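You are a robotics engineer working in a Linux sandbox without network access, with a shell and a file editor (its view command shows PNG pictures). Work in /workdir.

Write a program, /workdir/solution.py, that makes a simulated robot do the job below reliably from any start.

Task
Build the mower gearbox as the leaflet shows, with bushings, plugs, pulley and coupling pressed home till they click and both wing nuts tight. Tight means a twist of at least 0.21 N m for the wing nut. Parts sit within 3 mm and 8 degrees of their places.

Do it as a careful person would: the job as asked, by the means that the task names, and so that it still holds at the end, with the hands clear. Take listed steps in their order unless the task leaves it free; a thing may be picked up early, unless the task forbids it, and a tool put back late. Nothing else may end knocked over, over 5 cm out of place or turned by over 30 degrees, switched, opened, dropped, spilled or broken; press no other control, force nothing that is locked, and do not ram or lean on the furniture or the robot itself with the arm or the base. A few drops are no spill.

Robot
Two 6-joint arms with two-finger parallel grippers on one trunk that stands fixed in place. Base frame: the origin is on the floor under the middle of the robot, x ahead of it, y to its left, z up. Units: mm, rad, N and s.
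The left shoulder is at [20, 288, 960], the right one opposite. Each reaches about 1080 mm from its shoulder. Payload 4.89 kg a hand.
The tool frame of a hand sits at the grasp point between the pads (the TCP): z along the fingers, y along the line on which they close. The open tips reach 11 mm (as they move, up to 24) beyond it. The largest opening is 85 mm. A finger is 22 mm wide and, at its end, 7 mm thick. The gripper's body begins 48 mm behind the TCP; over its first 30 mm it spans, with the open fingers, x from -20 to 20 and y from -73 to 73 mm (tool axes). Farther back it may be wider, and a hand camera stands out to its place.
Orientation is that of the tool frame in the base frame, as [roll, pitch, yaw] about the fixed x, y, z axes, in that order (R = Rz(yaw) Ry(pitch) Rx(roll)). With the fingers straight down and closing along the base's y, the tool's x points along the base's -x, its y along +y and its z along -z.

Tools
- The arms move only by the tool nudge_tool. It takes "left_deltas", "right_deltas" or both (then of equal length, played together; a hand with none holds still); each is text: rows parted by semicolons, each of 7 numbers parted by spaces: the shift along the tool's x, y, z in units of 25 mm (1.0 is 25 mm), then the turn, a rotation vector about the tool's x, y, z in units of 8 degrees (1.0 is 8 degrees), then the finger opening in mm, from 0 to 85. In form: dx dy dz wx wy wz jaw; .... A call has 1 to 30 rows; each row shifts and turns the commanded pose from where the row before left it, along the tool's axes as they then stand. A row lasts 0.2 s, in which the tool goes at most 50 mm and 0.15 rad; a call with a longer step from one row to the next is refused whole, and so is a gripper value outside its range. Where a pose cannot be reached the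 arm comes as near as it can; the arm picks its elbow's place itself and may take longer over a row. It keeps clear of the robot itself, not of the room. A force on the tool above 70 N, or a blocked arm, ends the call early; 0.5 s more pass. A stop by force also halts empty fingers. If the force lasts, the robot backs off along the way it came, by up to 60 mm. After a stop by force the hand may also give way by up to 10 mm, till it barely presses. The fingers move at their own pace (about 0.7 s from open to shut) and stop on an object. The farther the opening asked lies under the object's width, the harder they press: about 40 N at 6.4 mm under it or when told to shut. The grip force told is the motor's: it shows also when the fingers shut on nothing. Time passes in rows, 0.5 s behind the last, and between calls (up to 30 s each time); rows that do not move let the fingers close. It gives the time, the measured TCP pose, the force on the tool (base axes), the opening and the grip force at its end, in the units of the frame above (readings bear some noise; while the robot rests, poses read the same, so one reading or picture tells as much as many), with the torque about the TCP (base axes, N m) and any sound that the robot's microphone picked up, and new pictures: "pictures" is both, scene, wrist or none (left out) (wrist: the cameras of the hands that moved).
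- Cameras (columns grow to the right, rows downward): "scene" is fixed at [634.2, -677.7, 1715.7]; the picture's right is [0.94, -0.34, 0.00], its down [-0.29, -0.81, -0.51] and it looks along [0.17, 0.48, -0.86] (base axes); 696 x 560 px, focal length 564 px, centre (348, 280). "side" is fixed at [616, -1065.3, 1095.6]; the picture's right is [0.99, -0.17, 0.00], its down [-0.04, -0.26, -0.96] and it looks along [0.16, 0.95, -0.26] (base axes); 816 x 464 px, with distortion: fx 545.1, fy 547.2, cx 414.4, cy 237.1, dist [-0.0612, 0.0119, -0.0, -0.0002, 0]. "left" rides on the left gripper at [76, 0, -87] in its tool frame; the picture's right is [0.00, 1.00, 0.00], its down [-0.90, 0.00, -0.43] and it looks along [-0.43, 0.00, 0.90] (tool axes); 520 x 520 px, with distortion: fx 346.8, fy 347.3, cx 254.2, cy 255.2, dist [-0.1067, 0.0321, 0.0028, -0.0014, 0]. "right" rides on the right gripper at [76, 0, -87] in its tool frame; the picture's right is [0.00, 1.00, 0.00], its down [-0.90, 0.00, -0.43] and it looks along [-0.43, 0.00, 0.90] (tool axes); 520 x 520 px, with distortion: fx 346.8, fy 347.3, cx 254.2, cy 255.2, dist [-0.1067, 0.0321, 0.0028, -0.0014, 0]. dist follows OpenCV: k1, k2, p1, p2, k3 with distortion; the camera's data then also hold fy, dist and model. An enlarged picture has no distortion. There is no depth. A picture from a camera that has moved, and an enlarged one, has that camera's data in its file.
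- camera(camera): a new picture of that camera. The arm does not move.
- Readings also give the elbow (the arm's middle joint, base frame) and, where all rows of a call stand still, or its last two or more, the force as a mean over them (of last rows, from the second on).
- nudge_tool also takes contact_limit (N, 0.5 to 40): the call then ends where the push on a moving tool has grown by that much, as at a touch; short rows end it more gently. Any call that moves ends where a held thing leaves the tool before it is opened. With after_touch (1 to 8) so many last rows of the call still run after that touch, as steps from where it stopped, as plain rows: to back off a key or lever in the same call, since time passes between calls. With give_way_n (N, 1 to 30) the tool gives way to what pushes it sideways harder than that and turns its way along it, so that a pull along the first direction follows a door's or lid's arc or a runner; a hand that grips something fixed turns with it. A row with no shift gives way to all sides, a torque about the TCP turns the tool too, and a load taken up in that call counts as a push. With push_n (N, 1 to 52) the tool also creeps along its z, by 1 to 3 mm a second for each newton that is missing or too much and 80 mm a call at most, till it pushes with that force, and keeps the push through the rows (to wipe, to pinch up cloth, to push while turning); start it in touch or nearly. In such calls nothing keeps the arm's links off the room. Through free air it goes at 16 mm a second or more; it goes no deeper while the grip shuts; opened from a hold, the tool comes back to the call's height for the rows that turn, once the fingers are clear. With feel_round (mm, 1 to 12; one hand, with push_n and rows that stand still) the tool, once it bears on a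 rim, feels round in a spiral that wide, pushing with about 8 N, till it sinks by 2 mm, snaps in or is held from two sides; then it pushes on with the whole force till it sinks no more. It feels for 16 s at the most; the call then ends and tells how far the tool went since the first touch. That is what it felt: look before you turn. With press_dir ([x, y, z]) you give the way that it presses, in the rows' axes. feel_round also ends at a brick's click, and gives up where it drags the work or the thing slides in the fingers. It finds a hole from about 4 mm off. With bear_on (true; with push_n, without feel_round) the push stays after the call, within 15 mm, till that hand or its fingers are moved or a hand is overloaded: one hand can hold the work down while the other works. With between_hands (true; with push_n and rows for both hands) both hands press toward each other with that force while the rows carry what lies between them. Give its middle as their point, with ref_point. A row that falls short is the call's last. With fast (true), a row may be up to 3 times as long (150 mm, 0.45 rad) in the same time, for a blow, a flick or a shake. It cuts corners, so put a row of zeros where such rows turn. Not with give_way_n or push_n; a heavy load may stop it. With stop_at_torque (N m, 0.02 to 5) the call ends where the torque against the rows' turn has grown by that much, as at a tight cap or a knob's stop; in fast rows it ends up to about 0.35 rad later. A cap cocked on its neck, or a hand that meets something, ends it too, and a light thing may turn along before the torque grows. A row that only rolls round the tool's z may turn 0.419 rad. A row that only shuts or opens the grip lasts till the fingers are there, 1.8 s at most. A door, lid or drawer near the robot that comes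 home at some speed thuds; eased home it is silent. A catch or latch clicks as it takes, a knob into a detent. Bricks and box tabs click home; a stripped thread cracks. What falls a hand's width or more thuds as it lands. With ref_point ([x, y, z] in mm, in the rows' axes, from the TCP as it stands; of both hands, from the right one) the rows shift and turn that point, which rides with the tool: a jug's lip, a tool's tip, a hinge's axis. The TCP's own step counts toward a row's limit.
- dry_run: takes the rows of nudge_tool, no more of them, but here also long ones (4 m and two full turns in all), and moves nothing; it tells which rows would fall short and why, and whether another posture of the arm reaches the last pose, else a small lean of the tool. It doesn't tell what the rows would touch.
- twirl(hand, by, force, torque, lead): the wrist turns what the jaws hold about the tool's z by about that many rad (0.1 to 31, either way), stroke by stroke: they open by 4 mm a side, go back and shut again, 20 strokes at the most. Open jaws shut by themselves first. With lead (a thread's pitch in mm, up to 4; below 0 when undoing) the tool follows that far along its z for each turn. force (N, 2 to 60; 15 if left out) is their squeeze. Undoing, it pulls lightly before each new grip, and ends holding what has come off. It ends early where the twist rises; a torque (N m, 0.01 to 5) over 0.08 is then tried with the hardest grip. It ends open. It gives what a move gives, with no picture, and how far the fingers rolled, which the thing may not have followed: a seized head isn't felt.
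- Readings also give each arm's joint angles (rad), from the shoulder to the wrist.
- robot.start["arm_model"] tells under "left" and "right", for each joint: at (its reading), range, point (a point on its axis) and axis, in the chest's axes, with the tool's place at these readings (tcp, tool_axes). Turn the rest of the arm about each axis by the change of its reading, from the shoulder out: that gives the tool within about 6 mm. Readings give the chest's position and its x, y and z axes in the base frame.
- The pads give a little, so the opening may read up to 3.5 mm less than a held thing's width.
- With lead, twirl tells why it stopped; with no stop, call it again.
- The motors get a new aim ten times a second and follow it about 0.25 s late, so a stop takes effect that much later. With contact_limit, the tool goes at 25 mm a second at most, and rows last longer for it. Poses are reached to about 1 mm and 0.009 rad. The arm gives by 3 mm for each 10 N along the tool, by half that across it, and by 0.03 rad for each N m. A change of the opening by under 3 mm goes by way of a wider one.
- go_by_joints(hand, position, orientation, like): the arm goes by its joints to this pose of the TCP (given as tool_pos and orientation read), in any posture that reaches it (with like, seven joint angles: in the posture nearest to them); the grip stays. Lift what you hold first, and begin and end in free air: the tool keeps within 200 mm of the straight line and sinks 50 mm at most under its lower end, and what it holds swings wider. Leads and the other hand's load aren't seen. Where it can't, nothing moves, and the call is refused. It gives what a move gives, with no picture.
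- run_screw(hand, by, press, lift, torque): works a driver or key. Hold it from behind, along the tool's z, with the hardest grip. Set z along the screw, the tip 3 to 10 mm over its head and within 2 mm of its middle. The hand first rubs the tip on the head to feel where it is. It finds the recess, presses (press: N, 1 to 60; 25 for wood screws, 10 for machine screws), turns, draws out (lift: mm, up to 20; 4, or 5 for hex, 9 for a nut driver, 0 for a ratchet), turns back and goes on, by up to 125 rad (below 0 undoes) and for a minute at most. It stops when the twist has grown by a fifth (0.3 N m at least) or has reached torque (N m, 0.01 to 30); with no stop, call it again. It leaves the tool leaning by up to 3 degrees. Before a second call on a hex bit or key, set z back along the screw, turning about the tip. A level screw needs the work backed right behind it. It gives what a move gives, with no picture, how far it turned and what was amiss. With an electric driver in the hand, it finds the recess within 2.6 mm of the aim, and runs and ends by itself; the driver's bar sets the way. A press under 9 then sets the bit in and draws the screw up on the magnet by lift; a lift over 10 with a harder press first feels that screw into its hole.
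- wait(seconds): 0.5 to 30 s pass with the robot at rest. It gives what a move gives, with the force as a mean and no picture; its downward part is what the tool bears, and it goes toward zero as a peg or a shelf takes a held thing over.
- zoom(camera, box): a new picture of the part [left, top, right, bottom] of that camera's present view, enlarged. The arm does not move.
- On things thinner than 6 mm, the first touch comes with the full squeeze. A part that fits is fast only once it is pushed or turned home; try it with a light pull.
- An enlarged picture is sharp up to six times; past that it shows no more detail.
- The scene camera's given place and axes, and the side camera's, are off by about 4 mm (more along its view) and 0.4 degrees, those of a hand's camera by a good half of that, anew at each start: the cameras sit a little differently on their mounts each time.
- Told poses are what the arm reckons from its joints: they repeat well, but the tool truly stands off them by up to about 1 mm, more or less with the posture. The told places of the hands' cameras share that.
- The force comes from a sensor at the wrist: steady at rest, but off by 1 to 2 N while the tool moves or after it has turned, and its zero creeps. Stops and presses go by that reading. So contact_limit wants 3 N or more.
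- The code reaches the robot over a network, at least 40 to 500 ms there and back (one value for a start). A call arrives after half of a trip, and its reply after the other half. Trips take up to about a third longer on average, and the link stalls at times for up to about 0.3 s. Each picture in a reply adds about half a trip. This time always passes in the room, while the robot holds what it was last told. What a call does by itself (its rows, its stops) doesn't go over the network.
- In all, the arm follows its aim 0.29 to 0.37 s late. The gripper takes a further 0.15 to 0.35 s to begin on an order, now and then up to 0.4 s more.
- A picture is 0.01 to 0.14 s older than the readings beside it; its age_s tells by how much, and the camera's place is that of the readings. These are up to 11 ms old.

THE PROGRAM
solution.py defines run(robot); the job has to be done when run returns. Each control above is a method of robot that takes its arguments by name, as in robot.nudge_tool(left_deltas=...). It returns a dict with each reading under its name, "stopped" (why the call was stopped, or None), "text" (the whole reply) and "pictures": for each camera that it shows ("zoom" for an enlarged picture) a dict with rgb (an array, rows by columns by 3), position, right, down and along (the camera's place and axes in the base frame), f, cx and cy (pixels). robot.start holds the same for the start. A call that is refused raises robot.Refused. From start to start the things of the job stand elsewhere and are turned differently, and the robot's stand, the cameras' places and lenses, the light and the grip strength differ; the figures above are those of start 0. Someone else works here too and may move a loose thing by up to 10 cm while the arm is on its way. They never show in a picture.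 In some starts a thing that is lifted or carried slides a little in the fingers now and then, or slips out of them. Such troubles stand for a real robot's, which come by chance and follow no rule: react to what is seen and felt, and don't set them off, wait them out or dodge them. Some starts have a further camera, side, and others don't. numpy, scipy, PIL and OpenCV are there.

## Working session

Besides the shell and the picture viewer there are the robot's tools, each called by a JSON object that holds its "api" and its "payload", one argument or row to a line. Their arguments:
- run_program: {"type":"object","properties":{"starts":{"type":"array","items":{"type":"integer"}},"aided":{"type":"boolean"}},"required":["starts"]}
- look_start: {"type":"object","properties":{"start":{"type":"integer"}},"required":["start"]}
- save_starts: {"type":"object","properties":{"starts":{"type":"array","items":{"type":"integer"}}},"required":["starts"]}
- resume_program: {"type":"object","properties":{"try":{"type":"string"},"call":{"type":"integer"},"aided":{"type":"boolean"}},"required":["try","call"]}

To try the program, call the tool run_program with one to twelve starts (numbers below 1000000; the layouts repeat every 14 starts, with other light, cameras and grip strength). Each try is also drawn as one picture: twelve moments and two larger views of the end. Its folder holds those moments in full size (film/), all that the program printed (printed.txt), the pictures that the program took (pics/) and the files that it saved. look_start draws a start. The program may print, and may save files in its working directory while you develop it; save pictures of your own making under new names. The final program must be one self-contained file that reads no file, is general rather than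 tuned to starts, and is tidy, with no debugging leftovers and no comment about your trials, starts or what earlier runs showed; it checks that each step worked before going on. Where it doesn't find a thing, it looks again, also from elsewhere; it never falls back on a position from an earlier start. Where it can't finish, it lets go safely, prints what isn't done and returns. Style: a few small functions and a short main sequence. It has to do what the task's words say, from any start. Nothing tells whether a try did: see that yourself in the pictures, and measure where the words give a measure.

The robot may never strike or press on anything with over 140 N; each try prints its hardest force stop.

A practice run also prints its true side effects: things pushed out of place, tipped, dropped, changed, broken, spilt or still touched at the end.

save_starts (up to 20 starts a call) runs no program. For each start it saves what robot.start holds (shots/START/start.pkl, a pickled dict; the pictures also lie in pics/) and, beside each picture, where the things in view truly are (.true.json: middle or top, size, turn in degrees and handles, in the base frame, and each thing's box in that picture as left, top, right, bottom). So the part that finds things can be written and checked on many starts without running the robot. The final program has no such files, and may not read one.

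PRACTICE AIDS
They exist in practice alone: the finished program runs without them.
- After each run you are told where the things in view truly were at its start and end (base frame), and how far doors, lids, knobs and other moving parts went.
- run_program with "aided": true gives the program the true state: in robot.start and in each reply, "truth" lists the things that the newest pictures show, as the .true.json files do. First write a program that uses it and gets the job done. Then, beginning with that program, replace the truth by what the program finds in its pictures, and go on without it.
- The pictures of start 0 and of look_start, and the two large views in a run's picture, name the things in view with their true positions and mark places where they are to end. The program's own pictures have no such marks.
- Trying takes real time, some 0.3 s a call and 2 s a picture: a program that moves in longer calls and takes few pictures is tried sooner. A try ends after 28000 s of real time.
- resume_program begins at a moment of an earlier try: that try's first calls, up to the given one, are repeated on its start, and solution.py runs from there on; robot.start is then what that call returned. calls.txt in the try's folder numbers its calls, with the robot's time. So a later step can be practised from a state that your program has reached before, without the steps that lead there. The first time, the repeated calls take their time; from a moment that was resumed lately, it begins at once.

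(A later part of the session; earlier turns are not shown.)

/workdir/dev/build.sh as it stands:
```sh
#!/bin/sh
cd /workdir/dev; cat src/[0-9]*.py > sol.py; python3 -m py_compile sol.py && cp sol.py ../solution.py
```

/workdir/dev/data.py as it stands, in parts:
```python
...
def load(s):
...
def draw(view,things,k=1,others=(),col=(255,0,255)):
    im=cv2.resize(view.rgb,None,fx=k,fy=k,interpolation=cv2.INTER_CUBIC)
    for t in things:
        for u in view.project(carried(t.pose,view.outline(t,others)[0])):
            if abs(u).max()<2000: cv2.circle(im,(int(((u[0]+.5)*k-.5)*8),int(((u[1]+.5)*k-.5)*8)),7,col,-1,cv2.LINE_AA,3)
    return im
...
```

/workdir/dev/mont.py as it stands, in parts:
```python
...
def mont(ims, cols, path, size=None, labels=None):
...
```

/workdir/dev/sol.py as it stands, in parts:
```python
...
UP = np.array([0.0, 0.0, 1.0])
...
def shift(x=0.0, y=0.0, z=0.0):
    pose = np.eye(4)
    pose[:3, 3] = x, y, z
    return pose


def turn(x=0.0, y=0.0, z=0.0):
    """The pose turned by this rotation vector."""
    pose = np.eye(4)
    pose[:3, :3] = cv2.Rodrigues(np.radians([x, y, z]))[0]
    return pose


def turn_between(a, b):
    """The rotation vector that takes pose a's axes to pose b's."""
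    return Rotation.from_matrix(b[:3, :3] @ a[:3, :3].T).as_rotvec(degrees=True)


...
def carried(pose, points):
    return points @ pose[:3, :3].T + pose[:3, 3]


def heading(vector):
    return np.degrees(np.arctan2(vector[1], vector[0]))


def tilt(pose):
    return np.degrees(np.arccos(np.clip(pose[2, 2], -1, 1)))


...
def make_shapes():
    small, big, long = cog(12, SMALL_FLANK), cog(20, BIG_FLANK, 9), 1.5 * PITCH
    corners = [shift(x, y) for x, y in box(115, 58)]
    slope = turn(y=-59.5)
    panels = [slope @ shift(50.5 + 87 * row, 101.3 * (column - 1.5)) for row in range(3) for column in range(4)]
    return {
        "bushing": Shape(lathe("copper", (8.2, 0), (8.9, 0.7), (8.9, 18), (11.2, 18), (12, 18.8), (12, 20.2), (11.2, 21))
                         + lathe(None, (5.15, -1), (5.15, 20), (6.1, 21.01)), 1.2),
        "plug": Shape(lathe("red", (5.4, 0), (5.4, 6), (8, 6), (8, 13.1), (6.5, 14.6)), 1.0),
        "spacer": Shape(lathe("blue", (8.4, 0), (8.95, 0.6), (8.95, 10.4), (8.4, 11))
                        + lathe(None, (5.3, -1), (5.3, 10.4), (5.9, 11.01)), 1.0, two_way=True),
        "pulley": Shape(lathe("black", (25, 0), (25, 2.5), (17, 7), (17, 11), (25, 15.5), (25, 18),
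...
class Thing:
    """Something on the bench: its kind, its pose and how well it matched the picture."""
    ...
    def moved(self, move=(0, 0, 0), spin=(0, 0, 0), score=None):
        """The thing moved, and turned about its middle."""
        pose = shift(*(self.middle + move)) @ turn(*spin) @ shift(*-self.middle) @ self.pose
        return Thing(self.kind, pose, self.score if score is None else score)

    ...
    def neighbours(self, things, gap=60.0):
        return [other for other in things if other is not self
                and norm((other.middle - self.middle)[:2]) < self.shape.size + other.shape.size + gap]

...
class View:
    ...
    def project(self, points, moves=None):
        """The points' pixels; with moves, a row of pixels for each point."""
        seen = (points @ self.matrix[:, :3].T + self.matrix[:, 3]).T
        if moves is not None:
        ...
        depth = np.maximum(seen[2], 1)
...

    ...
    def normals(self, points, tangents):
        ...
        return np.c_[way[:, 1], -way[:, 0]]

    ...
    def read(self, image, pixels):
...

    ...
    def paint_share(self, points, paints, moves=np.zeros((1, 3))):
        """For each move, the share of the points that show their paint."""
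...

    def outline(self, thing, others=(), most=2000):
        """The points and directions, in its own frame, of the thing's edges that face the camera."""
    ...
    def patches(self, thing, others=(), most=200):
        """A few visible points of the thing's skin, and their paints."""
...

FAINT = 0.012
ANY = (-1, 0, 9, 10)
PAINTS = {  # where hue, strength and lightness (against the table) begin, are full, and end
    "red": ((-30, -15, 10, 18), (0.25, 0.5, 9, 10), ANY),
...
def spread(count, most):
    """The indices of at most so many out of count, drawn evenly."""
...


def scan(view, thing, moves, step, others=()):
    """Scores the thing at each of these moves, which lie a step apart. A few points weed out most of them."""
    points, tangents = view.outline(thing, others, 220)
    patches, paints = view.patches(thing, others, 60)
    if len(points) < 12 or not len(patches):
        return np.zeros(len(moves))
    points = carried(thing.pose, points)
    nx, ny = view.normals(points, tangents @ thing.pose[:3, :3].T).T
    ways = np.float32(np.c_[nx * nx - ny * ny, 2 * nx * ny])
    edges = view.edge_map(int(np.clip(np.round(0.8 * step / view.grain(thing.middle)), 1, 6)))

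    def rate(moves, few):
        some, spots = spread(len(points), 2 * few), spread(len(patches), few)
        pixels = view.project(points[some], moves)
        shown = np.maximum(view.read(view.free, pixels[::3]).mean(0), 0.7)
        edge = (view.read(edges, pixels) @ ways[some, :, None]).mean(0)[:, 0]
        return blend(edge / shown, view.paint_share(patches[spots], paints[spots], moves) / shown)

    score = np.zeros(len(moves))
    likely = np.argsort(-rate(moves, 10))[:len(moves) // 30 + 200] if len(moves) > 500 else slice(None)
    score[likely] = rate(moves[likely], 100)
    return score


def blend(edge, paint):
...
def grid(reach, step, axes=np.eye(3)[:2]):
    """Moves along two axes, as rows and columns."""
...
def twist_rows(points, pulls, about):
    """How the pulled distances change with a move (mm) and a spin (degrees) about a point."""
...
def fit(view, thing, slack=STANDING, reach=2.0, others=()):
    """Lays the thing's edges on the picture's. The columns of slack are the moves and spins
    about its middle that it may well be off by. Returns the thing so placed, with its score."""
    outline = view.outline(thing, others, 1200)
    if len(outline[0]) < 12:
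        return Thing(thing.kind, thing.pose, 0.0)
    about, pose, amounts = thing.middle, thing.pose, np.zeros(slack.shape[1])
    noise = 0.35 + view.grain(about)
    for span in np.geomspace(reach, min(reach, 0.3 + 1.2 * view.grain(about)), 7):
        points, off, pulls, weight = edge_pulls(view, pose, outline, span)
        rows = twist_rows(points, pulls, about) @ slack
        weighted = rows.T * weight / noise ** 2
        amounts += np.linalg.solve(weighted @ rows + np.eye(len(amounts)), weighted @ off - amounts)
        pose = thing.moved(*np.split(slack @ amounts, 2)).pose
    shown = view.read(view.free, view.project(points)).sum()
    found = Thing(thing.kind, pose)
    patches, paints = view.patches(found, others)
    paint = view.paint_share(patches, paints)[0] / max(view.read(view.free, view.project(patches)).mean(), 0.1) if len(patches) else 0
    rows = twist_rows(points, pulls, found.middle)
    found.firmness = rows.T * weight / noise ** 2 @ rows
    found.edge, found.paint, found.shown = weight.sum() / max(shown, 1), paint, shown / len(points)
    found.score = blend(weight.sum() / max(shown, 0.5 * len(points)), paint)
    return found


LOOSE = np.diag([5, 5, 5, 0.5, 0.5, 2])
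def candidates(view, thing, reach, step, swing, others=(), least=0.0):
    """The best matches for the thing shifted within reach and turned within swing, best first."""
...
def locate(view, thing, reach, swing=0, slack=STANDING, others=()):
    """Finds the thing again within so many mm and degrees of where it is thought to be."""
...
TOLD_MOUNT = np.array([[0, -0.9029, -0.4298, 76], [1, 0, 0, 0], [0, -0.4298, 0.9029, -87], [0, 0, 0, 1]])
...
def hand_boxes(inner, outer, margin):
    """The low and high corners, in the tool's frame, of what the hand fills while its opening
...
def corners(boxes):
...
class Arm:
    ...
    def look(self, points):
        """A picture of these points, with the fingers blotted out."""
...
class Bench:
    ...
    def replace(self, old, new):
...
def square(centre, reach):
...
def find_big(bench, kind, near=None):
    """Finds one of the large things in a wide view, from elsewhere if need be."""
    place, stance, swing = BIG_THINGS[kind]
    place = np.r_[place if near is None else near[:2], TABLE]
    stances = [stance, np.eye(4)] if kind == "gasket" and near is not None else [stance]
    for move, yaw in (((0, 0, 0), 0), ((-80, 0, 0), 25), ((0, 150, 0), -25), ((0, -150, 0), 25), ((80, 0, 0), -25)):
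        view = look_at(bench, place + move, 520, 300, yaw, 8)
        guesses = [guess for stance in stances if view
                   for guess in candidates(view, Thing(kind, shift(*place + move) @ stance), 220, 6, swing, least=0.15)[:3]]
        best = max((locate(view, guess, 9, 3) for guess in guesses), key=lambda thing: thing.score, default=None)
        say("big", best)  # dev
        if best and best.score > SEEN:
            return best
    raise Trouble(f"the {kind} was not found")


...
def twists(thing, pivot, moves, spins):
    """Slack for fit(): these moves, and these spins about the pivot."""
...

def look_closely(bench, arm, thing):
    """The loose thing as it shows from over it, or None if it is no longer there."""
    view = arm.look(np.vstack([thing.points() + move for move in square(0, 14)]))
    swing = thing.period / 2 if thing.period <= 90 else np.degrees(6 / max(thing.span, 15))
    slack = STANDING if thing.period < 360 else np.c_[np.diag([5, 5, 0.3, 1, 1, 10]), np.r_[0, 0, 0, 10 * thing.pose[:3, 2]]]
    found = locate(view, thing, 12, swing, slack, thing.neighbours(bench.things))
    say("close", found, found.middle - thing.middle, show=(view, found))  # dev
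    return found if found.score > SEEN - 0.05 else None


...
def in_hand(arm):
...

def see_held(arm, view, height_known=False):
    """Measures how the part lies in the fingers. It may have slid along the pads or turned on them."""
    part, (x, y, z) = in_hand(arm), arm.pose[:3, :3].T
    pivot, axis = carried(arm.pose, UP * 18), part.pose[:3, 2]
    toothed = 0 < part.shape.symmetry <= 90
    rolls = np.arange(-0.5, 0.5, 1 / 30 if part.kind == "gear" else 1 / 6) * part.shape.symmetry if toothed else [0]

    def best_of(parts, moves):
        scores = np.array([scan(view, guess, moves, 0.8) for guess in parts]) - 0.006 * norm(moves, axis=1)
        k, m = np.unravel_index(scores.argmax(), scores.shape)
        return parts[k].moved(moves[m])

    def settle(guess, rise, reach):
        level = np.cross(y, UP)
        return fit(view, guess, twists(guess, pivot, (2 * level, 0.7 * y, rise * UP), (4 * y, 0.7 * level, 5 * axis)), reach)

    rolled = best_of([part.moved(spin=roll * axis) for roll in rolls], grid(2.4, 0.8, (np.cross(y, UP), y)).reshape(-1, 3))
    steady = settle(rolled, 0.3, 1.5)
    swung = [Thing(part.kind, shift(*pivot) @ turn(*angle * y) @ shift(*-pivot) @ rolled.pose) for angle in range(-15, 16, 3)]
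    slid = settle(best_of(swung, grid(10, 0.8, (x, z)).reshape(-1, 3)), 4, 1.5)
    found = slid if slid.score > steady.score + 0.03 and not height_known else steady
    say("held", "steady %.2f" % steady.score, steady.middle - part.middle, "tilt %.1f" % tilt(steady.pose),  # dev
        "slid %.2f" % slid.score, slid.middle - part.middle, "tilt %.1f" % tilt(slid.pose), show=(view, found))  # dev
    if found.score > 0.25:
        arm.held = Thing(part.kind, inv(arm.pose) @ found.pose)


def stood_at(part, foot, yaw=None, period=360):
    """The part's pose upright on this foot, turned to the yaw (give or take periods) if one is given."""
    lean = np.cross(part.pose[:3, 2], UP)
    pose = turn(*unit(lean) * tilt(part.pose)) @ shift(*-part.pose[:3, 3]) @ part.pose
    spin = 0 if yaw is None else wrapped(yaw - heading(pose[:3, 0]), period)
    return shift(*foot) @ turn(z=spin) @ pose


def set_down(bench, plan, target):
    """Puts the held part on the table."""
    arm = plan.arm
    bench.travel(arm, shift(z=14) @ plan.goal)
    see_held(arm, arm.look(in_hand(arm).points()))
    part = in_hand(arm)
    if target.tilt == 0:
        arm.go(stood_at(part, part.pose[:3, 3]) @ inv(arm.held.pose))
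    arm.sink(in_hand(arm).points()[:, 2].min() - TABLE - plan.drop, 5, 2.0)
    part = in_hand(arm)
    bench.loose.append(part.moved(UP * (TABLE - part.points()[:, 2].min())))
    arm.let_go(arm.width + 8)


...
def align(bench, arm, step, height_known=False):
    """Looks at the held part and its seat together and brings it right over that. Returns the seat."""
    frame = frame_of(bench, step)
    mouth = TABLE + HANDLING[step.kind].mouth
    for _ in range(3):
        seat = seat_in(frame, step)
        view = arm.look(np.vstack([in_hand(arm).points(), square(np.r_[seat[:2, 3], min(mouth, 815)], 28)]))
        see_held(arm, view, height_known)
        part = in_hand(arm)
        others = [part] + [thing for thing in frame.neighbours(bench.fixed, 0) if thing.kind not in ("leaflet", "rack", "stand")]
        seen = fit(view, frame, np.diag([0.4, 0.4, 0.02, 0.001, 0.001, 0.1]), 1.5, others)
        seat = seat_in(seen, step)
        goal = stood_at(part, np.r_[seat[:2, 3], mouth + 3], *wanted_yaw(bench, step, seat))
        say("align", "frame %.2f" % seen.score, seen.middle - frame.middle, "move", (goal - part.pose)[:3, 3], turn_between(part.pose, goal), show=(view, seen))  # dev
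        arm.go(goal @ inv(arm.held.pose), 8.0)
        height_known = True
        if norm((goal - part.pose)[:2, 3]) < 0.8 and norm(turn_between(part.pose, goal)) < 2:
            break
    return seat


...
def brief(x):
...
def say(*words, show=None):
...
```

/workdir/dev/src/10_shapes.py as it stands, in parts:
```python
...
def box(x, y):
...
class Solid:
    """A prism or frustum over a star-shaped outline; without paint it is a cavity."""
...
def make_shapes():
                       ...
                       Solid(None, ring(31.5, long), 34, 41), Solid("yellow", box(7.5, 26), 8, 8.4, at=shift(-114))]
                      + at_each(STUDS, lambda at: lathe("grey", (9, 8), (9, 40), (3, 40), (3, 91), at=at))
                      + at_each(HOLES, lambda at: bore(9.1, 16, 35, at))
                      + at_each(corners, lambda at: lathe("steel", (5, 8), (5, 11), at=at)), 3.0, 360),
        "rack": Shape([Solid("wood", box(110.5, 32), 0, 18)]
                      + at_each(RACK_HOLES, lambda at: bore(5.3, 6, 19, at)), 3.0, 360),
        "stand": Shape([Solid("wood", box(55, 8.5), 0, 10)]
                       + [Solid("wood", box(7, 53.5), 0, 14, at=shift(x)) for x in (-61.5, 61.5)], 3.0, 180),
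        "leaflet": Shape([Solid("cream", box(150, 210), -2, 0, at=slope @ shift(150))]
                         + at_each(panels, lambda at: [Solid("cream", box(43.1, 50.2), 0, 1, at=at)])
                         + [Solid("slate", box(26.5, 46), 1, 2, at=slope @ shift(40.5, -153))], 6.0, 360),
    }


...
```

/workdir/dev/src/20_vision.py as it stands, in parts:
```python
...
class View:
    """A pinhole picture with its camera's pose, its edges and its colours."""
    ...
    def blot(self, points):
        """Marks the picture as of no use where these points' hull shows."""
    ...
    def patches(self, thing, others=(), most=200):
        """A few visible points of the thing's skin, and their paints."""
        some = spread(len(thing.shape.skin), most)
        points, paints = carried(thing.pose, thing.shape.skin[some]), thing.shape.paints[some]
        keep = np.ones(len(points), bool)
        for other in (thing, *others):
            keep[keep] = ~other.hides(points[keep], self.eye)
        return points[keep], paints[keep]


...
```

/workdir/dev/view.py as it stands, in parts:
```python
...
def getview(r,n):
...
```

View /workdir/pics/m.png

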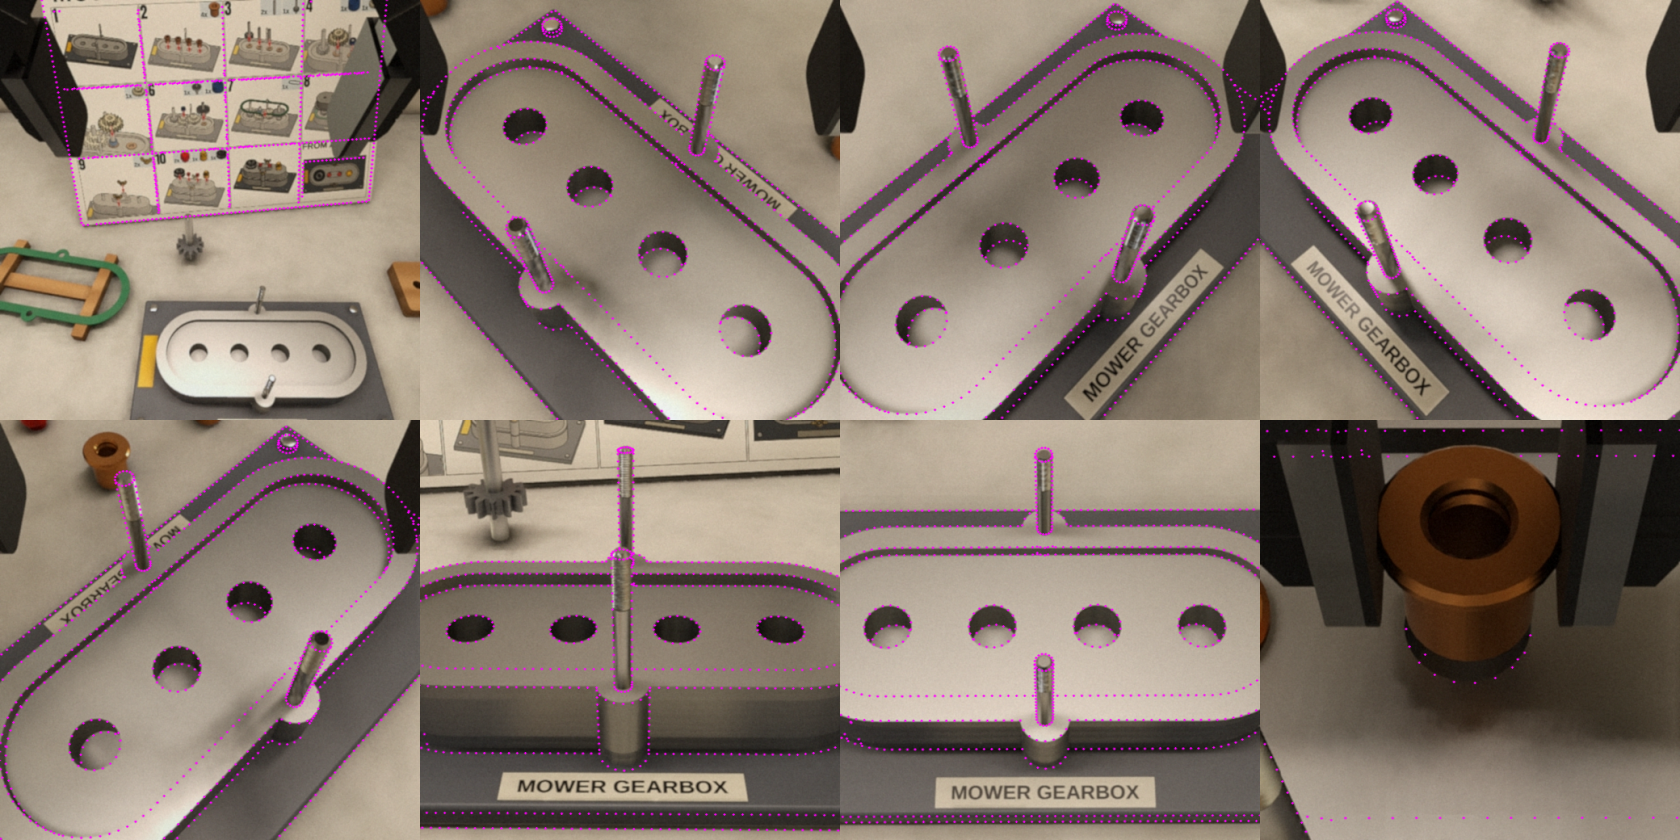

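```bash
cd /workdir/dev; export OMP_NUM_THREADS=1 OPENBLAS_NUM_THREADS=1
python3 - <<'E'
p='src/20_vision.py'; s=open(p).read()
s=s.replace('''def scan(view''','''def rarity(normals):
    """Weights for edge points such that a few that run their own way count as much as many that run alike."""
    bins = np.round(np.arctan2(normals[:, 1], normals[:, 0]) * 4 / np.pi).astype(int) % 4
    weights = 1 / (np.bincount(bins)[bins] + 0.08 * len(bins))
    return weights / weights.sum()


def scan(view''')
s=s.replace('''    nx, ny = view.normals(points, tangents @ thing.pose[:3, :3].T).T
''','''    normals = view.normals(points, tangents @ thing.pose[:3, :3].T)
    (nx, ny), shares = normals.T, np.cumsum(rarity(normals))
''').replace('''        some, spots = spread(len(points), 2 * few), spread(len(patches), few)
''','''        some, spots = np.searchsorted(shares, (np.arange(2 * few) + 0.5) / (2 * few)), spread(len(patches), few)
''').replace('score[likely] = rate(moves[likely], 100)','score[likely] = rate(moves[likely], 80)')
a=s.index('    shown = view.read(view.free, view.project(points)).sum()'); b=s.index('LOOSE =')
s=s[:a]+'''    found = Thing(thing.kind, pose)
    rows = twist_rows(points, pulls, found.middle)
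    found.firmness = rows.T * weight / noise ** 2 @ rows
    shares = rarity(view.normals(points, outline[1] @ pose[:3, :3].T))
    shown = max(view.read(view.free, view.project(points))[:, None].T @ shares, least_shown)
    found.score = blend(weight @ shares / shown, view.painted(found, others)).item()
    return found


'''+s[b:]
s=s.replace('''    shown = max(view.read(view.free, view.project(points))[:, None].T @ shares, least_shown)
''','''    shown = max(view.read(view.free, view.project(points)) @ shares, 0.25 if thing.shape.size > 50 else 0.5)
''')
s=s.replace('''

FAINT = 0.012''','''
    def painted(self, thing, others=()):
        """The share of what shows of the thing that has its paint."""
        points, paints = self.patches(thing, others)
        if not len(points):
            return 0.0
        return self.paint_share(points, paints)[0] / max(self.read(self.free, self.project(points)).mean(), 0.1)


FAINT = 0.012''')
open(p,'w').write(s)

p='src/10_shapes.py'; s=open(p).read()
s=s.replace('slope = turn(y=-59.5)','slope = shift(z=2) @ turn(y=-59.5)')
open(p,'w').write(s)

p='src/40_bench.py'; s=open(p).read()
s=s.replace('''        best = max((locate(view, guess, 9, 3) for guess in guesses), key=lambda thing: thing.score, default=None)
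''','''        found = [locate(view, locate(view, guess, 9, 3), 4) for guess in guesses]
        best = max(found, key=lambda thing: thing.score, default=None)
''')
open(p,'w').write(s)

p='src/60_work.py'; s=open(p).read()
a=s.index('def see_held'); b=s.index('def stood_at')
s=s[:a]+'''def best_guess(view, guesses, moves, doubt=0.0, others=()):
    """Of all these things at all these moves, the one that matches best, less the doubt about each."""
    scores = np.array([scan(view, guess, moves, 0.8, others) for guess in guesses]) - doubt
    k, m = np.unravel_index(scores.argmax(), scores.shape)
    return guesses[k].moved(moves[m])


def see_held(arm, view, others=(), height_known=False):
    """Measures how the part lies in the fingers. It may have slid along the pads or turned on them."""
    part, across = in_hand(arm), arm.pose[:3, 1]
    pivot, axis, ahead = carried(arm.pose, UP * 18), part.pose[:3, 2], np.cross(across, UP)
    toothed = 0 < part.shape.symmetry <= 90
    rolls = np.arange(-0.5, 0.5, 1 / 30 if part.kind == "gear" else 1 / 6) * part.shape.symmetry if toothed else [0]

    def settle(guess, rise, swing):
        slack = twists(guess, pivot, (1.2 * ahead, 0.7 * across, rise * UP), (swing * across, 0.7 * ahead, 5 * axis))
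        return fit(view, guess, slack, 1.5, others)

    moves = grid(1.6, 0.8, (ahead, across)).reshape(-1, 3)
    rolled = best_guess(view, [part.moved(spin=roll * axis) for roll in rolls], moves, 0.02 * norm(moves, axis=1), others)
    steady = settle(rolled, 0.3, 1.5)
    angles, moves = np.arange(-16, 17, 2), grid((8, 0 if height_known else 16), 0.8, (ahead, UP)).reshape(-1, 3)
    swung = [Thing(part.kind, shift(*pivot) @ turn(*angle * across) @ shift(*-pivot) @ rolled.pose) for angle in angles]
    doubt = 0.008 * np.abs(angles)[:, None] + 0.015 * np.abs(moves @ ahead) + 0.004 * np.abs(moves[:, 2])
    slid = settle(best_guess(view, swung, moves, doubt, others), 0.3 if height_known else 3, 2)
    found = slid if slid.score > steady.score + 0.04 else steady
    say("held", "steady %.2f" % steady.score, steady.middle - part.middle, "tilt %.1f" % tilt(steady.pose),  # dev
        "slid %.2f" % slid.score, slid.middle - part.middle, "tilt %.1f" % tilt(slid.pose), show=(view, found))  # dev
    if found.score > 0.25:
        arm.held = Thing(part.kind, inv(arm.pose) @ found.pose)


'''+s[b:]
s=s.replace('''        view = arm.look(np.vstack([in_hand(arm).points(), square(np.r_[seat[:2, 3], min(mouth, 815)], 28)]))
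        see_held(arm, view, height_known)
        part = in_hand(arm)
        others = [part] + [thing for thing in frame.neighbours(bench.fixed, 0) if thing.kind not in ("leaflet", "rack", "stand")]
        seen = fit(view, frame, np.diag([0.4, 0.4, 0.02, 0.001, 0.001, 0.1]), 1.5, others)
''','''        view = arm.look(np.vstack([round_about(in_hand(arm), 8), square(np.r_[seat[:2, 3], min(mouth, 815)], 28)]))
        see_held(arm, view, in_hand(arm).neighbours(bench.fixed, 0), height_known)
        part = in_hand(arm)
        others = [part] + [thing for thing in frame.neighbours(bench.fixed, 0) if thing.kind not in ("leaflet", "rack", "stand")]
        seen = fit(view, frame, np.diag([0.6, 0.6, 0.02, 0.001, 0.001, 0.1]), 1.5, others)
''').replace('''def look_closely(''','''def round_about(thing, margin):
    return (thing.points()[:, None] + margin * np.vstack([np.eye(3), -np.eye(3)])).reshape(-1, 3)


def look_closely(''').replace('arm.look(np.vstack([thing.points() + move for move in square(0, 14)]))','arm.look(round_about(thing, 16))').replace('arm.look(in_hand(arm).points())','arm.look(round_about(in_hand(arm), 10))')
open(p,'w').write(s)
E
sh build.sh; cat > t8.py <<'E'
# replay in-hand fits offline
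from view import *
import sol,time
sol.say=lambda *w,show=None: print(*map(brief,w))
class A: pass
r=sys.argv[1]; ims=[]
for n in map(int,sys.argv[2:]):
    v=getview(r,n); a=A(); a.pose=v.d['tool']; a.held=Thing(*v.d['held']); t=time.process_time(); print(n,a.held.kind,end=' ')
    see_held(a,v,in_hand(a).neighbours(v.fixed,0)); print('     %.1fs'%(time.process_time()-t),end='')
    ims.append(draw(v,[in_hand(a)])[::-1,::-1].copy())
mont(ims,4,'../pics/m.png',400)
E
python3 t8.py 031 36 44 50 55 56 57; python3 - <<'E'
from view import *
v=getview('031',3)
c=candidates(v,Thing('leaflet',shift(1050,-50,740)),220,6,25,least=.15)[:3]
for g in c: print(brief(g),brief(locate(v,locate(v,g,9,3),4)))
E
```

```text
36 bushing held steady 0.82 [0.4 -0.0 0.0] tilt 0.4 slid 0.81 [0.2 -0.0 0.2] tilt 0.4
     0.3s44 bushing held steady 0.75 [0.0 0.1 -0.0] tilt 0.0 slid 0.74 [0.1 0.1 -0.3] tilt 0.0
     0.3s50 pinion held steady 0.60 [0.2 0.2 -0.1] tilt 0.9 slid 0.60 [0.5 0.3 -0.4] tilt 1.0
     0.4s55 pin held steady 0.66 [0.1 -0.1 -0.0] tilt 0.7 slid 0.68 [0.5 0.0 -0.9] tilt 0.9
     0.3s56 pin held steady 0.49 [0.5 0.2 -0.1] tilt 1.0 slid 0.49 [-1.3 -0.3 1.5] tilt 7.7
     0.3s57 pin held steady 0.46 [-0.0 0.0 -0.0] tilt 0.0 slid 0.47 [-1.5 -0.4 1.3] tilt 6.2
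     0.5sleaflet(1044.0 -74.0 740.0 y5 t0 s0.40) leaflet(1040.1 -78.3 740.1 y5 t0 s0.41)
leaflet(1050.0 -176.0 740.0 y5 t0 s0.34) leaflet(1051.5 -179.1 740.0 y5 t0 s0.37)
leaflet(1026.0 22.0 740.0 y8 t0 s0.33) leaflet(1031.7 22.1 740.0 y7 t0 s0.41)
```

```bash
cd /workdir/dev; export OMP_NUM_THREADS=1 OPENBLAS_NUM_THREADS=1; python3 - <<'E'
from view import *
v=getview('031',3)
t=Thing('leaflet',shift(1038,-79,740)@turn(z=6))
for r in (5,4,3): t=fit(v,t,np.diag([5,5,5,.05,5,3]),r)
print(brief(t),turn_between(turn(z=heading(t.pose[:,0])),t.pose))
T=t.pose@shift(z=2)@turn(y=-59.5); res=.5
a,b=np.meshgrid(np.arange(230,-230,-res),np.arange(300,-20,-res)); p=carried(T,np.dstack([b,a,0*a]).reshape(-1,3))
im=cv2.remap(v.rgb,v.project(p).reshape(*a.shape,2).astype(np.float32),None,cv2.INTER_CUBIC)
for q in carried(inv(T)@t.pose,t.shape.edges): cv2.circle(im,(int((230-q[1])/res),int((300-q[0])/res)),1,(255,0,255),-1)
mont([im],1,'../pics/m.png')
E
```

```text
leaflet(1037.3 -79.3 739.9 y7 t0 s0.58) [-0.05 -0.07 -0.  ]
```

View /workdir/pics/m.png

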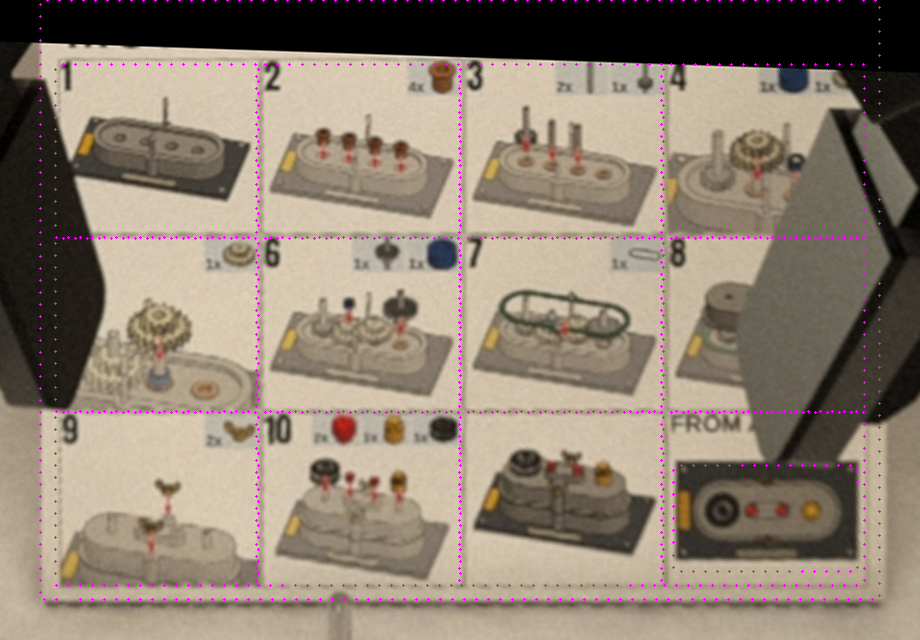

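```bash
cd /workdir/dev; export OMP_NUM_THREADS=1 OPENBLAS_NUM_THREADS=1
python3 - <<'E'
p='src/10_shapes.py'; s=open(p).read()
s=s.replace('Solid("cream", box(150, 210)','Solid("paper", box(150, 210)').replace('Solid("cream", box(43.1, 50.2)','Solid("paper", box(43.1, 50.2)')
s=s.replace('box(26.5, 46), 1, 2, at=slope @ shift(40.5, -153))','box(24.3, 44.8), 1, 2, at=slope @ shift(44.3, -153.3))')
open(p,'w').write(s)
p='src/20_vision.py'; s=open(p).read()
s=s.replace('''        some = spread(len(thing.shape.skin), most)
''','''        some = np.flatnonzero(thing.shape.paints != "paper")
        some = some[spread(len(some), most)]
''')
open(p,'w').write(s)
E
sh build.sh; python3 - <<'E'
from view import *
v=getview('031',3)
def T(v):
    c=candidates(v,Thing('leaflet',shift(1050,-50,740)),220,6,25,least=.15)[:3]
    print(*[brief(locate(v,locate(v,g,9,3),4)) for g in c])
T(v)
for s in range(99,112):
    d=load(s)['views'][0]; v=View(d['P'],d['T']); tool=d['T']@inv(TOLD_MOUNT)
    f=hand_boxes(85,85,.5)[:8]; f[:,0,0]=0
    for c in corners(f): v.blot(carried(tool,c))
    T(v)
E
```

```text
leaflet(1040.4 -78.0 740.0 y5 t0 s0.43) leaflet(1026.9 18.3 740.0 y8 t0 s0.32) leaflet(1064.4 27.7 740.0 y-0 t0 s0.14)
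leaflet(1043.8 -162.5 740.2 y-0 t0 s0.56) leaflet(1002.5 -158.9 740.0 y0 t0 s0.19) leaflet(1078.3 -49.1 740.0 y-8 t0 s0.18)
leaflet(1077.8 -194.6 740.2 y-16 t0 s0.63) leaflet(1106.7 -93.1 740.0 y-15 t0 s0.30) leaflet(845.4 -65.8 740.0 y-11 t0 s0.21)
leaflet(1023.2 14.6 740.0 y2 t0 s0.53) leaflet(843.9 13.3 740.0 y-24 t0 s0.11)
leaflet(1007.4 -109.3 740.0 y0 t0 s0.55) leaflet(1057.4 -97.4 740.0 y-15 t0 s0.19) leaflet(1003.2 -7.4 740.0 y3 t0 s0.32)
leaflet(1007.5 16.6 740.1 y2 t0 s0.66) leaflet(834.3 15.3 740.0 y-22 t0 s0.14) leaflet(1208.6 -194.2 740.0 y18 t0 s0.11)
leaflet(1038.3 69.9 740.0 y-11 t0 s0.55) leaflet(1140.2 81.2 740.0 y-11 t0 s0.26)
leaflet(1054.9 24.6 740.0 y8 t0 s0.40)
leaflet(1053.5 -26.9 740.0 y4 t0 s0.58) leaflet(1037.7 -67.2 740.0 y23 t0 s0.14) leaflet(1090.1 -143.8 740.0 y14 t0 s0.12)
leaflet(1045.8 56.4 740.1 y-4 t0 s0.55) leaflet(1120.4 -32.2 740.0 y29 t0 s0.18) leaflet(1052.5 -61.1 740.0 y26 t0 s0.15)
leaflet(1039.0 29.9 739.9 y-2 t0 s0.58) leaflet(1069.8 -81.6 740.0 y11 t0 s0.16) leaflet(1227.1 47.2 740.0 y-9 t0 s0.21)
leaflet(1057.8 -138.8 740.1 y5 t0 s0.58) leaflet(1087.2 -244.1 740.0 y10 t0 s0.27) leaflet(923.5 -149.9 740.0 y7 t0 s0.16)
leaflet(1062.5 -109.6 740.0 y2 t0 s0.53) leaflet(1092.0 -222.3 740.0 y11 t0 s0.24) leaflet(1062.6 -7.3 740.0 y0 t0 s0.28)
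leaflet(1043.6 -137.3 740.1 y-5 t0 s0.48) leaflet(1089.3 -33.0 740.0 y-11 t0 s0.16) leaflet(1051.7 -32.1 740.0 y-3 t0 s0.23)
```

{"api": "run_program", "payload": {
  "starts": [14,0],
  "aided": true
}}

```text
start 14: the program crashed; ended at 1118 s after 530 calls; force stops 0; side effects: none; picture: runs/032_start14/film.png
truly, at the start (base frame, mm): pinion shaft middle [965.0, -25.0, 782.0], turned -145.0 degrees; output gear shaft middle [958.0, -370.0, 782.0], turned 139.0 degrees; axle pin middle [915.0, -431.0, 779.0], turned -90.0 degrees; double gear middle [779.0, -401.0, 750.0], turned 22.0 degrees; spacer ring middle [639.0, -19.0, 745.0], turned -112.0 degrees; axle pin middle [915.0, -475.0, 779.0], turned -90.0 degrees; double gear middle [800.0, -530.0, 750.0], turned 114.0 degrees; spacer ring middle [736.0, -462.0, 745.0], turned -97.0 degrees; fiber gasket middle [918.0, 145.0, 755.0], turned -100.0 degrees; gearbox cover middle [715.0, 213.0, 764.0], turned -154.0 degrees; flanged bushing middle [716.0, -61.0, 750.0], turned 95.0 degrees; flanged bushing middle [683.0, -218.0, 750.0], turned -75.0 degrees; flanged bushing middle [804.0, -283.0, 750.0], turned -81.0 degrees; flanged bushing middle [720.0, 7.0, 750.0], turned 40.0 degrees; wing nut middle [1021.0, -455.0, 749.0], turned 49.0 degrees; grease plug middle [656.0, -66.0, 747.0], turned -103.0 degrees
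truly, at the end (base frame, mm): pinion shaft middle [830.0, -39.0, 798.0], turned -145.0 degrees; output gear shaft middle [830.0, -161.0, 798.0], turned 146.0 degrees; axle pin middle [830.0, -80.0, 789.0], turned -88.0 degrees; double gear middle [830.0, -80.0, 788.0], turned -76.0 degrees; spacer ring middle [830.0, -120.0, 783.0], turned -116.0 degrees; axle pin middle [830.0, -120.0, 789.0], turned -90.0 degrees; double gear middle [830.0, -120.0, 799.0], turned 117.0 degrees; spacer ring middle [830.0, -80.0, 804.0], turned -95.0 degrees; fiber gasket middle [830.0, -100.0, 781.0], turned -89.0 degrees; gearbox cover middle [830.0, -100.0, 805.0], turned -90.0 degrees; flanged bushing middle [830.0, -39.0, 767.0], turned 99.0 degrees; flanged bushing middle [830.0, -161.0, 767.0], turned -75.0 degrees; flanged bushing middle [830.0, -120.0, 767.0], turned -74.0 degrees; flanged bushing middle [830.0, -80.0, 767.0], turned 44.0 degrees; wing nut middle [1021.0, -455.0, 749.0], turned 49.0 degrees; grease plug middle [656.0, -66.0, 747.0], turned -103.0 degrees
lt 0.0 v85
 711 align frame 0.68 [-0.3 -0.3 0.0] move [-0.7 -2.2 -2.5] [-0.0 0.0 -0.2] v85
 714 held steady 0.74 [0.0 -0.0 0.1] tilt 0.5 slid 0.74 [0.0 -0.0 0.1] tilt 0.5 v86
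 714 align frame 0.60 [0.1 -0.1 0.0] move [-0.3 -0.3 -0.5] [-0.4 0.3 -0.2] v86
 721 sunk -0.3 [0.1 0.2 -0.9] 
 724 inspect cover(829.5 -100.5 781.6 y90 t0 s0.59) [-0.0 -0.1 0.1] v87
 724 STEP nut 
 724 plan nut(692.3 -370.5 740.0 y-92 t0 s0.55) right [88.1 -0.0] [90.0 -0.0] (14.0 6.5 4.5) seat 
 732 close nut(693.4 -370.8 740.0 y-92 t0 s0.68) [1.1 -0.3 -0.0] v88
 732 plan nut(693.4 -370.8 740.0 y-92 t0 s0.68) right [88.1 -0.0] [90.0 -0.0] (14.0 6.5 4.5) seat 
 738 picked 14.0 14.0 [0.4 -0.6 -0.8] 
 743 held steady 0.62 [0.0 -0.2 -0.2] tilt 0.6 slid 0.64 [0.0 1.4 -2.5] tilt 0.8 v89
 743 align frame 0.54 [0.0 0.4 0.0] move [1.6 -1.1 -3.5] [-0.5 -0.1 0.0] v89
 746 held steady 0.64 [-0.0 0.1 -0.2] tilt 0.6 slid 0.65 [-0.0 0.1 -0.2] tilt 0.6 v90
 746 align frame 0.34 [0.0 -0.1 0.0] move [0.2 -0.5 -0.1] [-0.5 -0.4 -0.0] v90
 751 sunk 5.9 [0.1 -0.4 3.7] 
 784 stroke 208 twist 0.12 [0.6 0.9 -0.2] [-1.2 5.4 -3.8] True 
 820 stroke 184 twist 0.07 [0.8 1.3 -1.0] [2.7 5.2 -3.9] True 
 855 stroke 194 twist 0.11 [0.5 0.8 -1.1] [-1.1 5.4 -3.6] True 
 892 stroke 206 twist 0.05 [1.4 0.5 -0.3] [-1.4 11.7 -4.3] True 
 908 stroke 180 twist 0.07 [1.0 0.7 -0.2] [3.4 10.5 0.6] False 
 945 stroke 180 twist 0.07 [1.0 0.4 -0.0] [-1.4 11.9 -3.9] True 
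 980 stroke 181 twist 0.04 [1.0 -0.3 -1.4] [-4.5 21.7 -3.7] True 
1016 stroke 175 twist 0.09 [0.9 0.5 0.1] [2.5 5.4 -3.3] True 
1050 stroke 184 twist 0.10 [1.2 0.6 -0.6] [0.3 9.0 -3.2] True 
1066 stroke 180 twist 0.11 [0.9 0.7 -1.1] [-1.7 8.6 1.4] False 
1082 stroke 180 twist 0.08 [0.7 0.6 -0.3] [-0.6 8.6 1.7] False 
1114 stroke 169 twist 0.46 [0.5 0.6 -1.0] [-1.9 3.0 -3.7] True 
1118 inspect nut(789.4 -100.5 814.4 y-126 t0 s0.70) [0.0 -0.1 -1.1] v91
1118 STEP nut 
Traceback (most recent call last):
  File "solution.py", line 1467, in run
    install(bench, step)
    ~~~~~~~^^^^^^^^^^^^^
  File "solution.py", line 1439, in install
    plan = fetch(bench, step.kind, Target(seat[:3, 3], 0, facings, how.low, how.high))
  File "solution.py", line 1268, in fetch
    raise Trouble(f"no hand can take the {kind}")
<run_path>.Trouble: no hand can take the nut

start 0: the program crashed; ended at 838 s after 400 calls; force stops 0; side effects: none; picture: runs/032_start0/film.png
truly, at the start (base frame, mm): pinion shaft middle [965.0, -25.0, 782.0], turned -145.0 degrees; output gear shaft middle [958.0, -370.0, 782.0], turned 139.0 degrees; axle pin middle [915.0, -431.0, 779.0], turned -90.0 degrees; double gear middle [779.0, -401.0, 750.0], turned 22.0 degrees; spacer ring middle [639.0, -19.0, 745.0], turned -112.0 degrees; axle pin middle [915.0, -475.0, 779.0], turned -90.0 degrees; double gear middle [800.0, -530.0, 750.0], turned 114.0 degrees; spacer ring middle [736.0, -462.0, 745.0], turned -97.0 degrees; fiber gasket middle [918.0, 145.0, 755.0], turned -100.0 degrees; gearbox cover middle [715.0, 213.0, 764.0], turned -154.0 degrees; flanged bushing middle [716.0, -61.0, 750.0], turned 95.0 degrees; flanged bushing middle [683.0, -218.0, 750.0], turned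 -75.0 degrees; flanged bushing middle [804.0, -283.0, 750.0], turned -81.0 degrees; flanged bushing middle [720.0, 7.0, 750.0], turned 40.0 degrees; wing nut middle [1021.0, -455.0, 749.0], turned 49.0 degrees; grease plug middle [656.0, -66.0, 747.0], turned -103.0 degrees
truly, at the end (base frame, mm): pinion shaft middle [830.0, -39.0, 798.0], turned -146.0 degrees; output gear shaft middle [830.0, -161.0, 798.0], turned 145.0 degrees; axle pin middle [830.0, -80.0, 789.0], turned -89.0 degrees; double gear middle [830.0, -79.0, 788.0], turned -75.0 degrees; spacer ring middle [830.0, -120.0, 783.0], turned -65.0 degrees; axle pin middle [830.0, -120.0, 789.0], turned -90.0 degrees; double gear middle [830.0, -120.0, 799.0], turned 117.0 degrees; spacer ring middle [830.0, -79.0, 804.0], turned -116.0 degrees; fiber gasket middle [830.0, -100.0, 781.0], turned -90.0 degrees; gearbox cover middle [830.0, -100.0, 805.0], turned -90.0 degrees; flanged bushing middle [830.0, -39.0, 767.0], turned 99.0 degrees; flanged bushing middle [830.0, -161.0, 767.0], turned -75.0 degrees; flanged bushing middle [830.0, -120.0, 767.0], turned -71.0 degrees; flanged bushing middle [830.0, -80.0, 767.0], turned 48.0 degrees; wing nut middle [1021.0, -455.0, 749.0], turned 49.0 degrees; grease plug middle [656.0, -66.0, 747.0], turned -103.0 degrees
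5
 617 align frame 0.71 [0.2 -0.2 0.0] move [0.3 -0.9 -4.7] [0.4 -0.0 -0.1] v85
 619 held steady 0.76 [0.0 0.0 -0.0] tilt 0.0 slid 0.77 [0.0 0.0 -0.0] tilt 0.0 v86
 619 align frame 0.69 [0.1 -0.3 0.0] move [0.1 -0.4 0.1] [-0.0 0.0 -0.1] v86
 625 sunk -0.1 [1.0 0.0 -0.2] 
 628 inspect cover(829.4 -100.8 782.0 y90 t0 s0.52) [-0.2 0.2 0.5] v87
 628 STEP nut 
 628 plan nut(692.1 -370.9 740.0 y-92 t0 s0.60) right [88.3 -0.0] [90.0 -0.0] (14.0 6.5 4.5) seat 
 634 close nut(692.6 -370.9 740.0 y-92 t0 s0.65) [0.6 0.1 -0.0] v88
 634 plan nut(692.6 -370.9 740.0 y-92 t0 s0.65) right [87.9 -0.0] [90.0 -0.0] (14.0 6.5 4.5) seat 
 640 picked 14.0 14.0 [0.2 0.4 -0.6] 
 645 held steady 0.75 [0.2 0.2 -0.2] tilt 1.3 slid 0.71 [0.2 1.4 -1.8] tilt 1.5 v89
 645 align frame 0.40 [0.0 0.5 0.0] move [0.5 0.8 -3.5] [-1.2 -0.3 0.0] v89
 646 held steady 0.74 [-0.0 0.1 -0.2] tilt 0.0 slid 0.74 [-0.0 0.1 -0.2] tilt 0.0 v90
 646 align frame 0.45 [-0.1 0.3 0.0] move [0.1 -0.0 -0.5] [-0.0 -0.0 0.0] v90
 650 sunk 5.5 [0.0 0.5 0.0] 
 663 stroke 180 twist 0.04 [0.6 -0.6 -0.3] [-5.5 -8.0 2.2] False 
 678 stroke 180 twist 0.07 [0.8 0.0 -0.8] [-6.6 -4.9 2.1] False 
 692 stroke 180 twist 0.05 [0.7 -0.3 -0.7] [-3.1 -5.1 1.1] False 
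 705 stroke 180 twist 0.03 [0.6 -0.3 -1.1] [-3.8 -5.2 1.3] False 
 720 stroke 180 twist 0.06 [0.6 0.1 -1.2] [-4.2 -5.3 3.1] False 
 734 stroke 180 twist 0.06 [0.9 -0.8 -0.1] [-5.7 -7.5 0.6] False 
 748 stroke 180 twist 0.01 [0.7 -1.0 -0.1] [-5.6 -7.7 1.5] False 
 762 stroke 180 twist 0.05 [0.7 -0.1 -0.9] [-6.4 -4.4 2.2] False 
 776 stroke 180 twist 0.06 [0.8 0.0 -0.3] [-4.9 -2.4 2.1] False 
 790 stroke 180 twist 0.06 [0.7 -0.4 0.1] [-4.5 -5.4 1.4] False 
 804 stroke 180 twist 0.08 [0.8 -0.5 -0.5] [-3.7 -5.3 1.4] False 
 835 stroke 237 twist 0.44 [0.2 -0.6 -0.5] [-6.2 -5.5 -2.6] True 
 838 inspect nut(789.3 -100.7 815.3 y-123 t0 s0.65) [0.2 -0.3 -0.2] v91
 838 STEP nut 
Traceback (most recent call last):
  File "solution.py", line 1467, in run
    install(bench, step)
    ~~~~~~~^^^^^^^^^^^^^
  File "solution.py", line 1439, in install
    plan = fetch(bench, step.kind, Target(seat[:3, 3], 0, facings, how.low, how.high))
  File "solution.py", line 1268, in fetch
    raise Trouble(f"no hand can take the {kind}")
<run_path>.Trouble: no hand can take the nut
```

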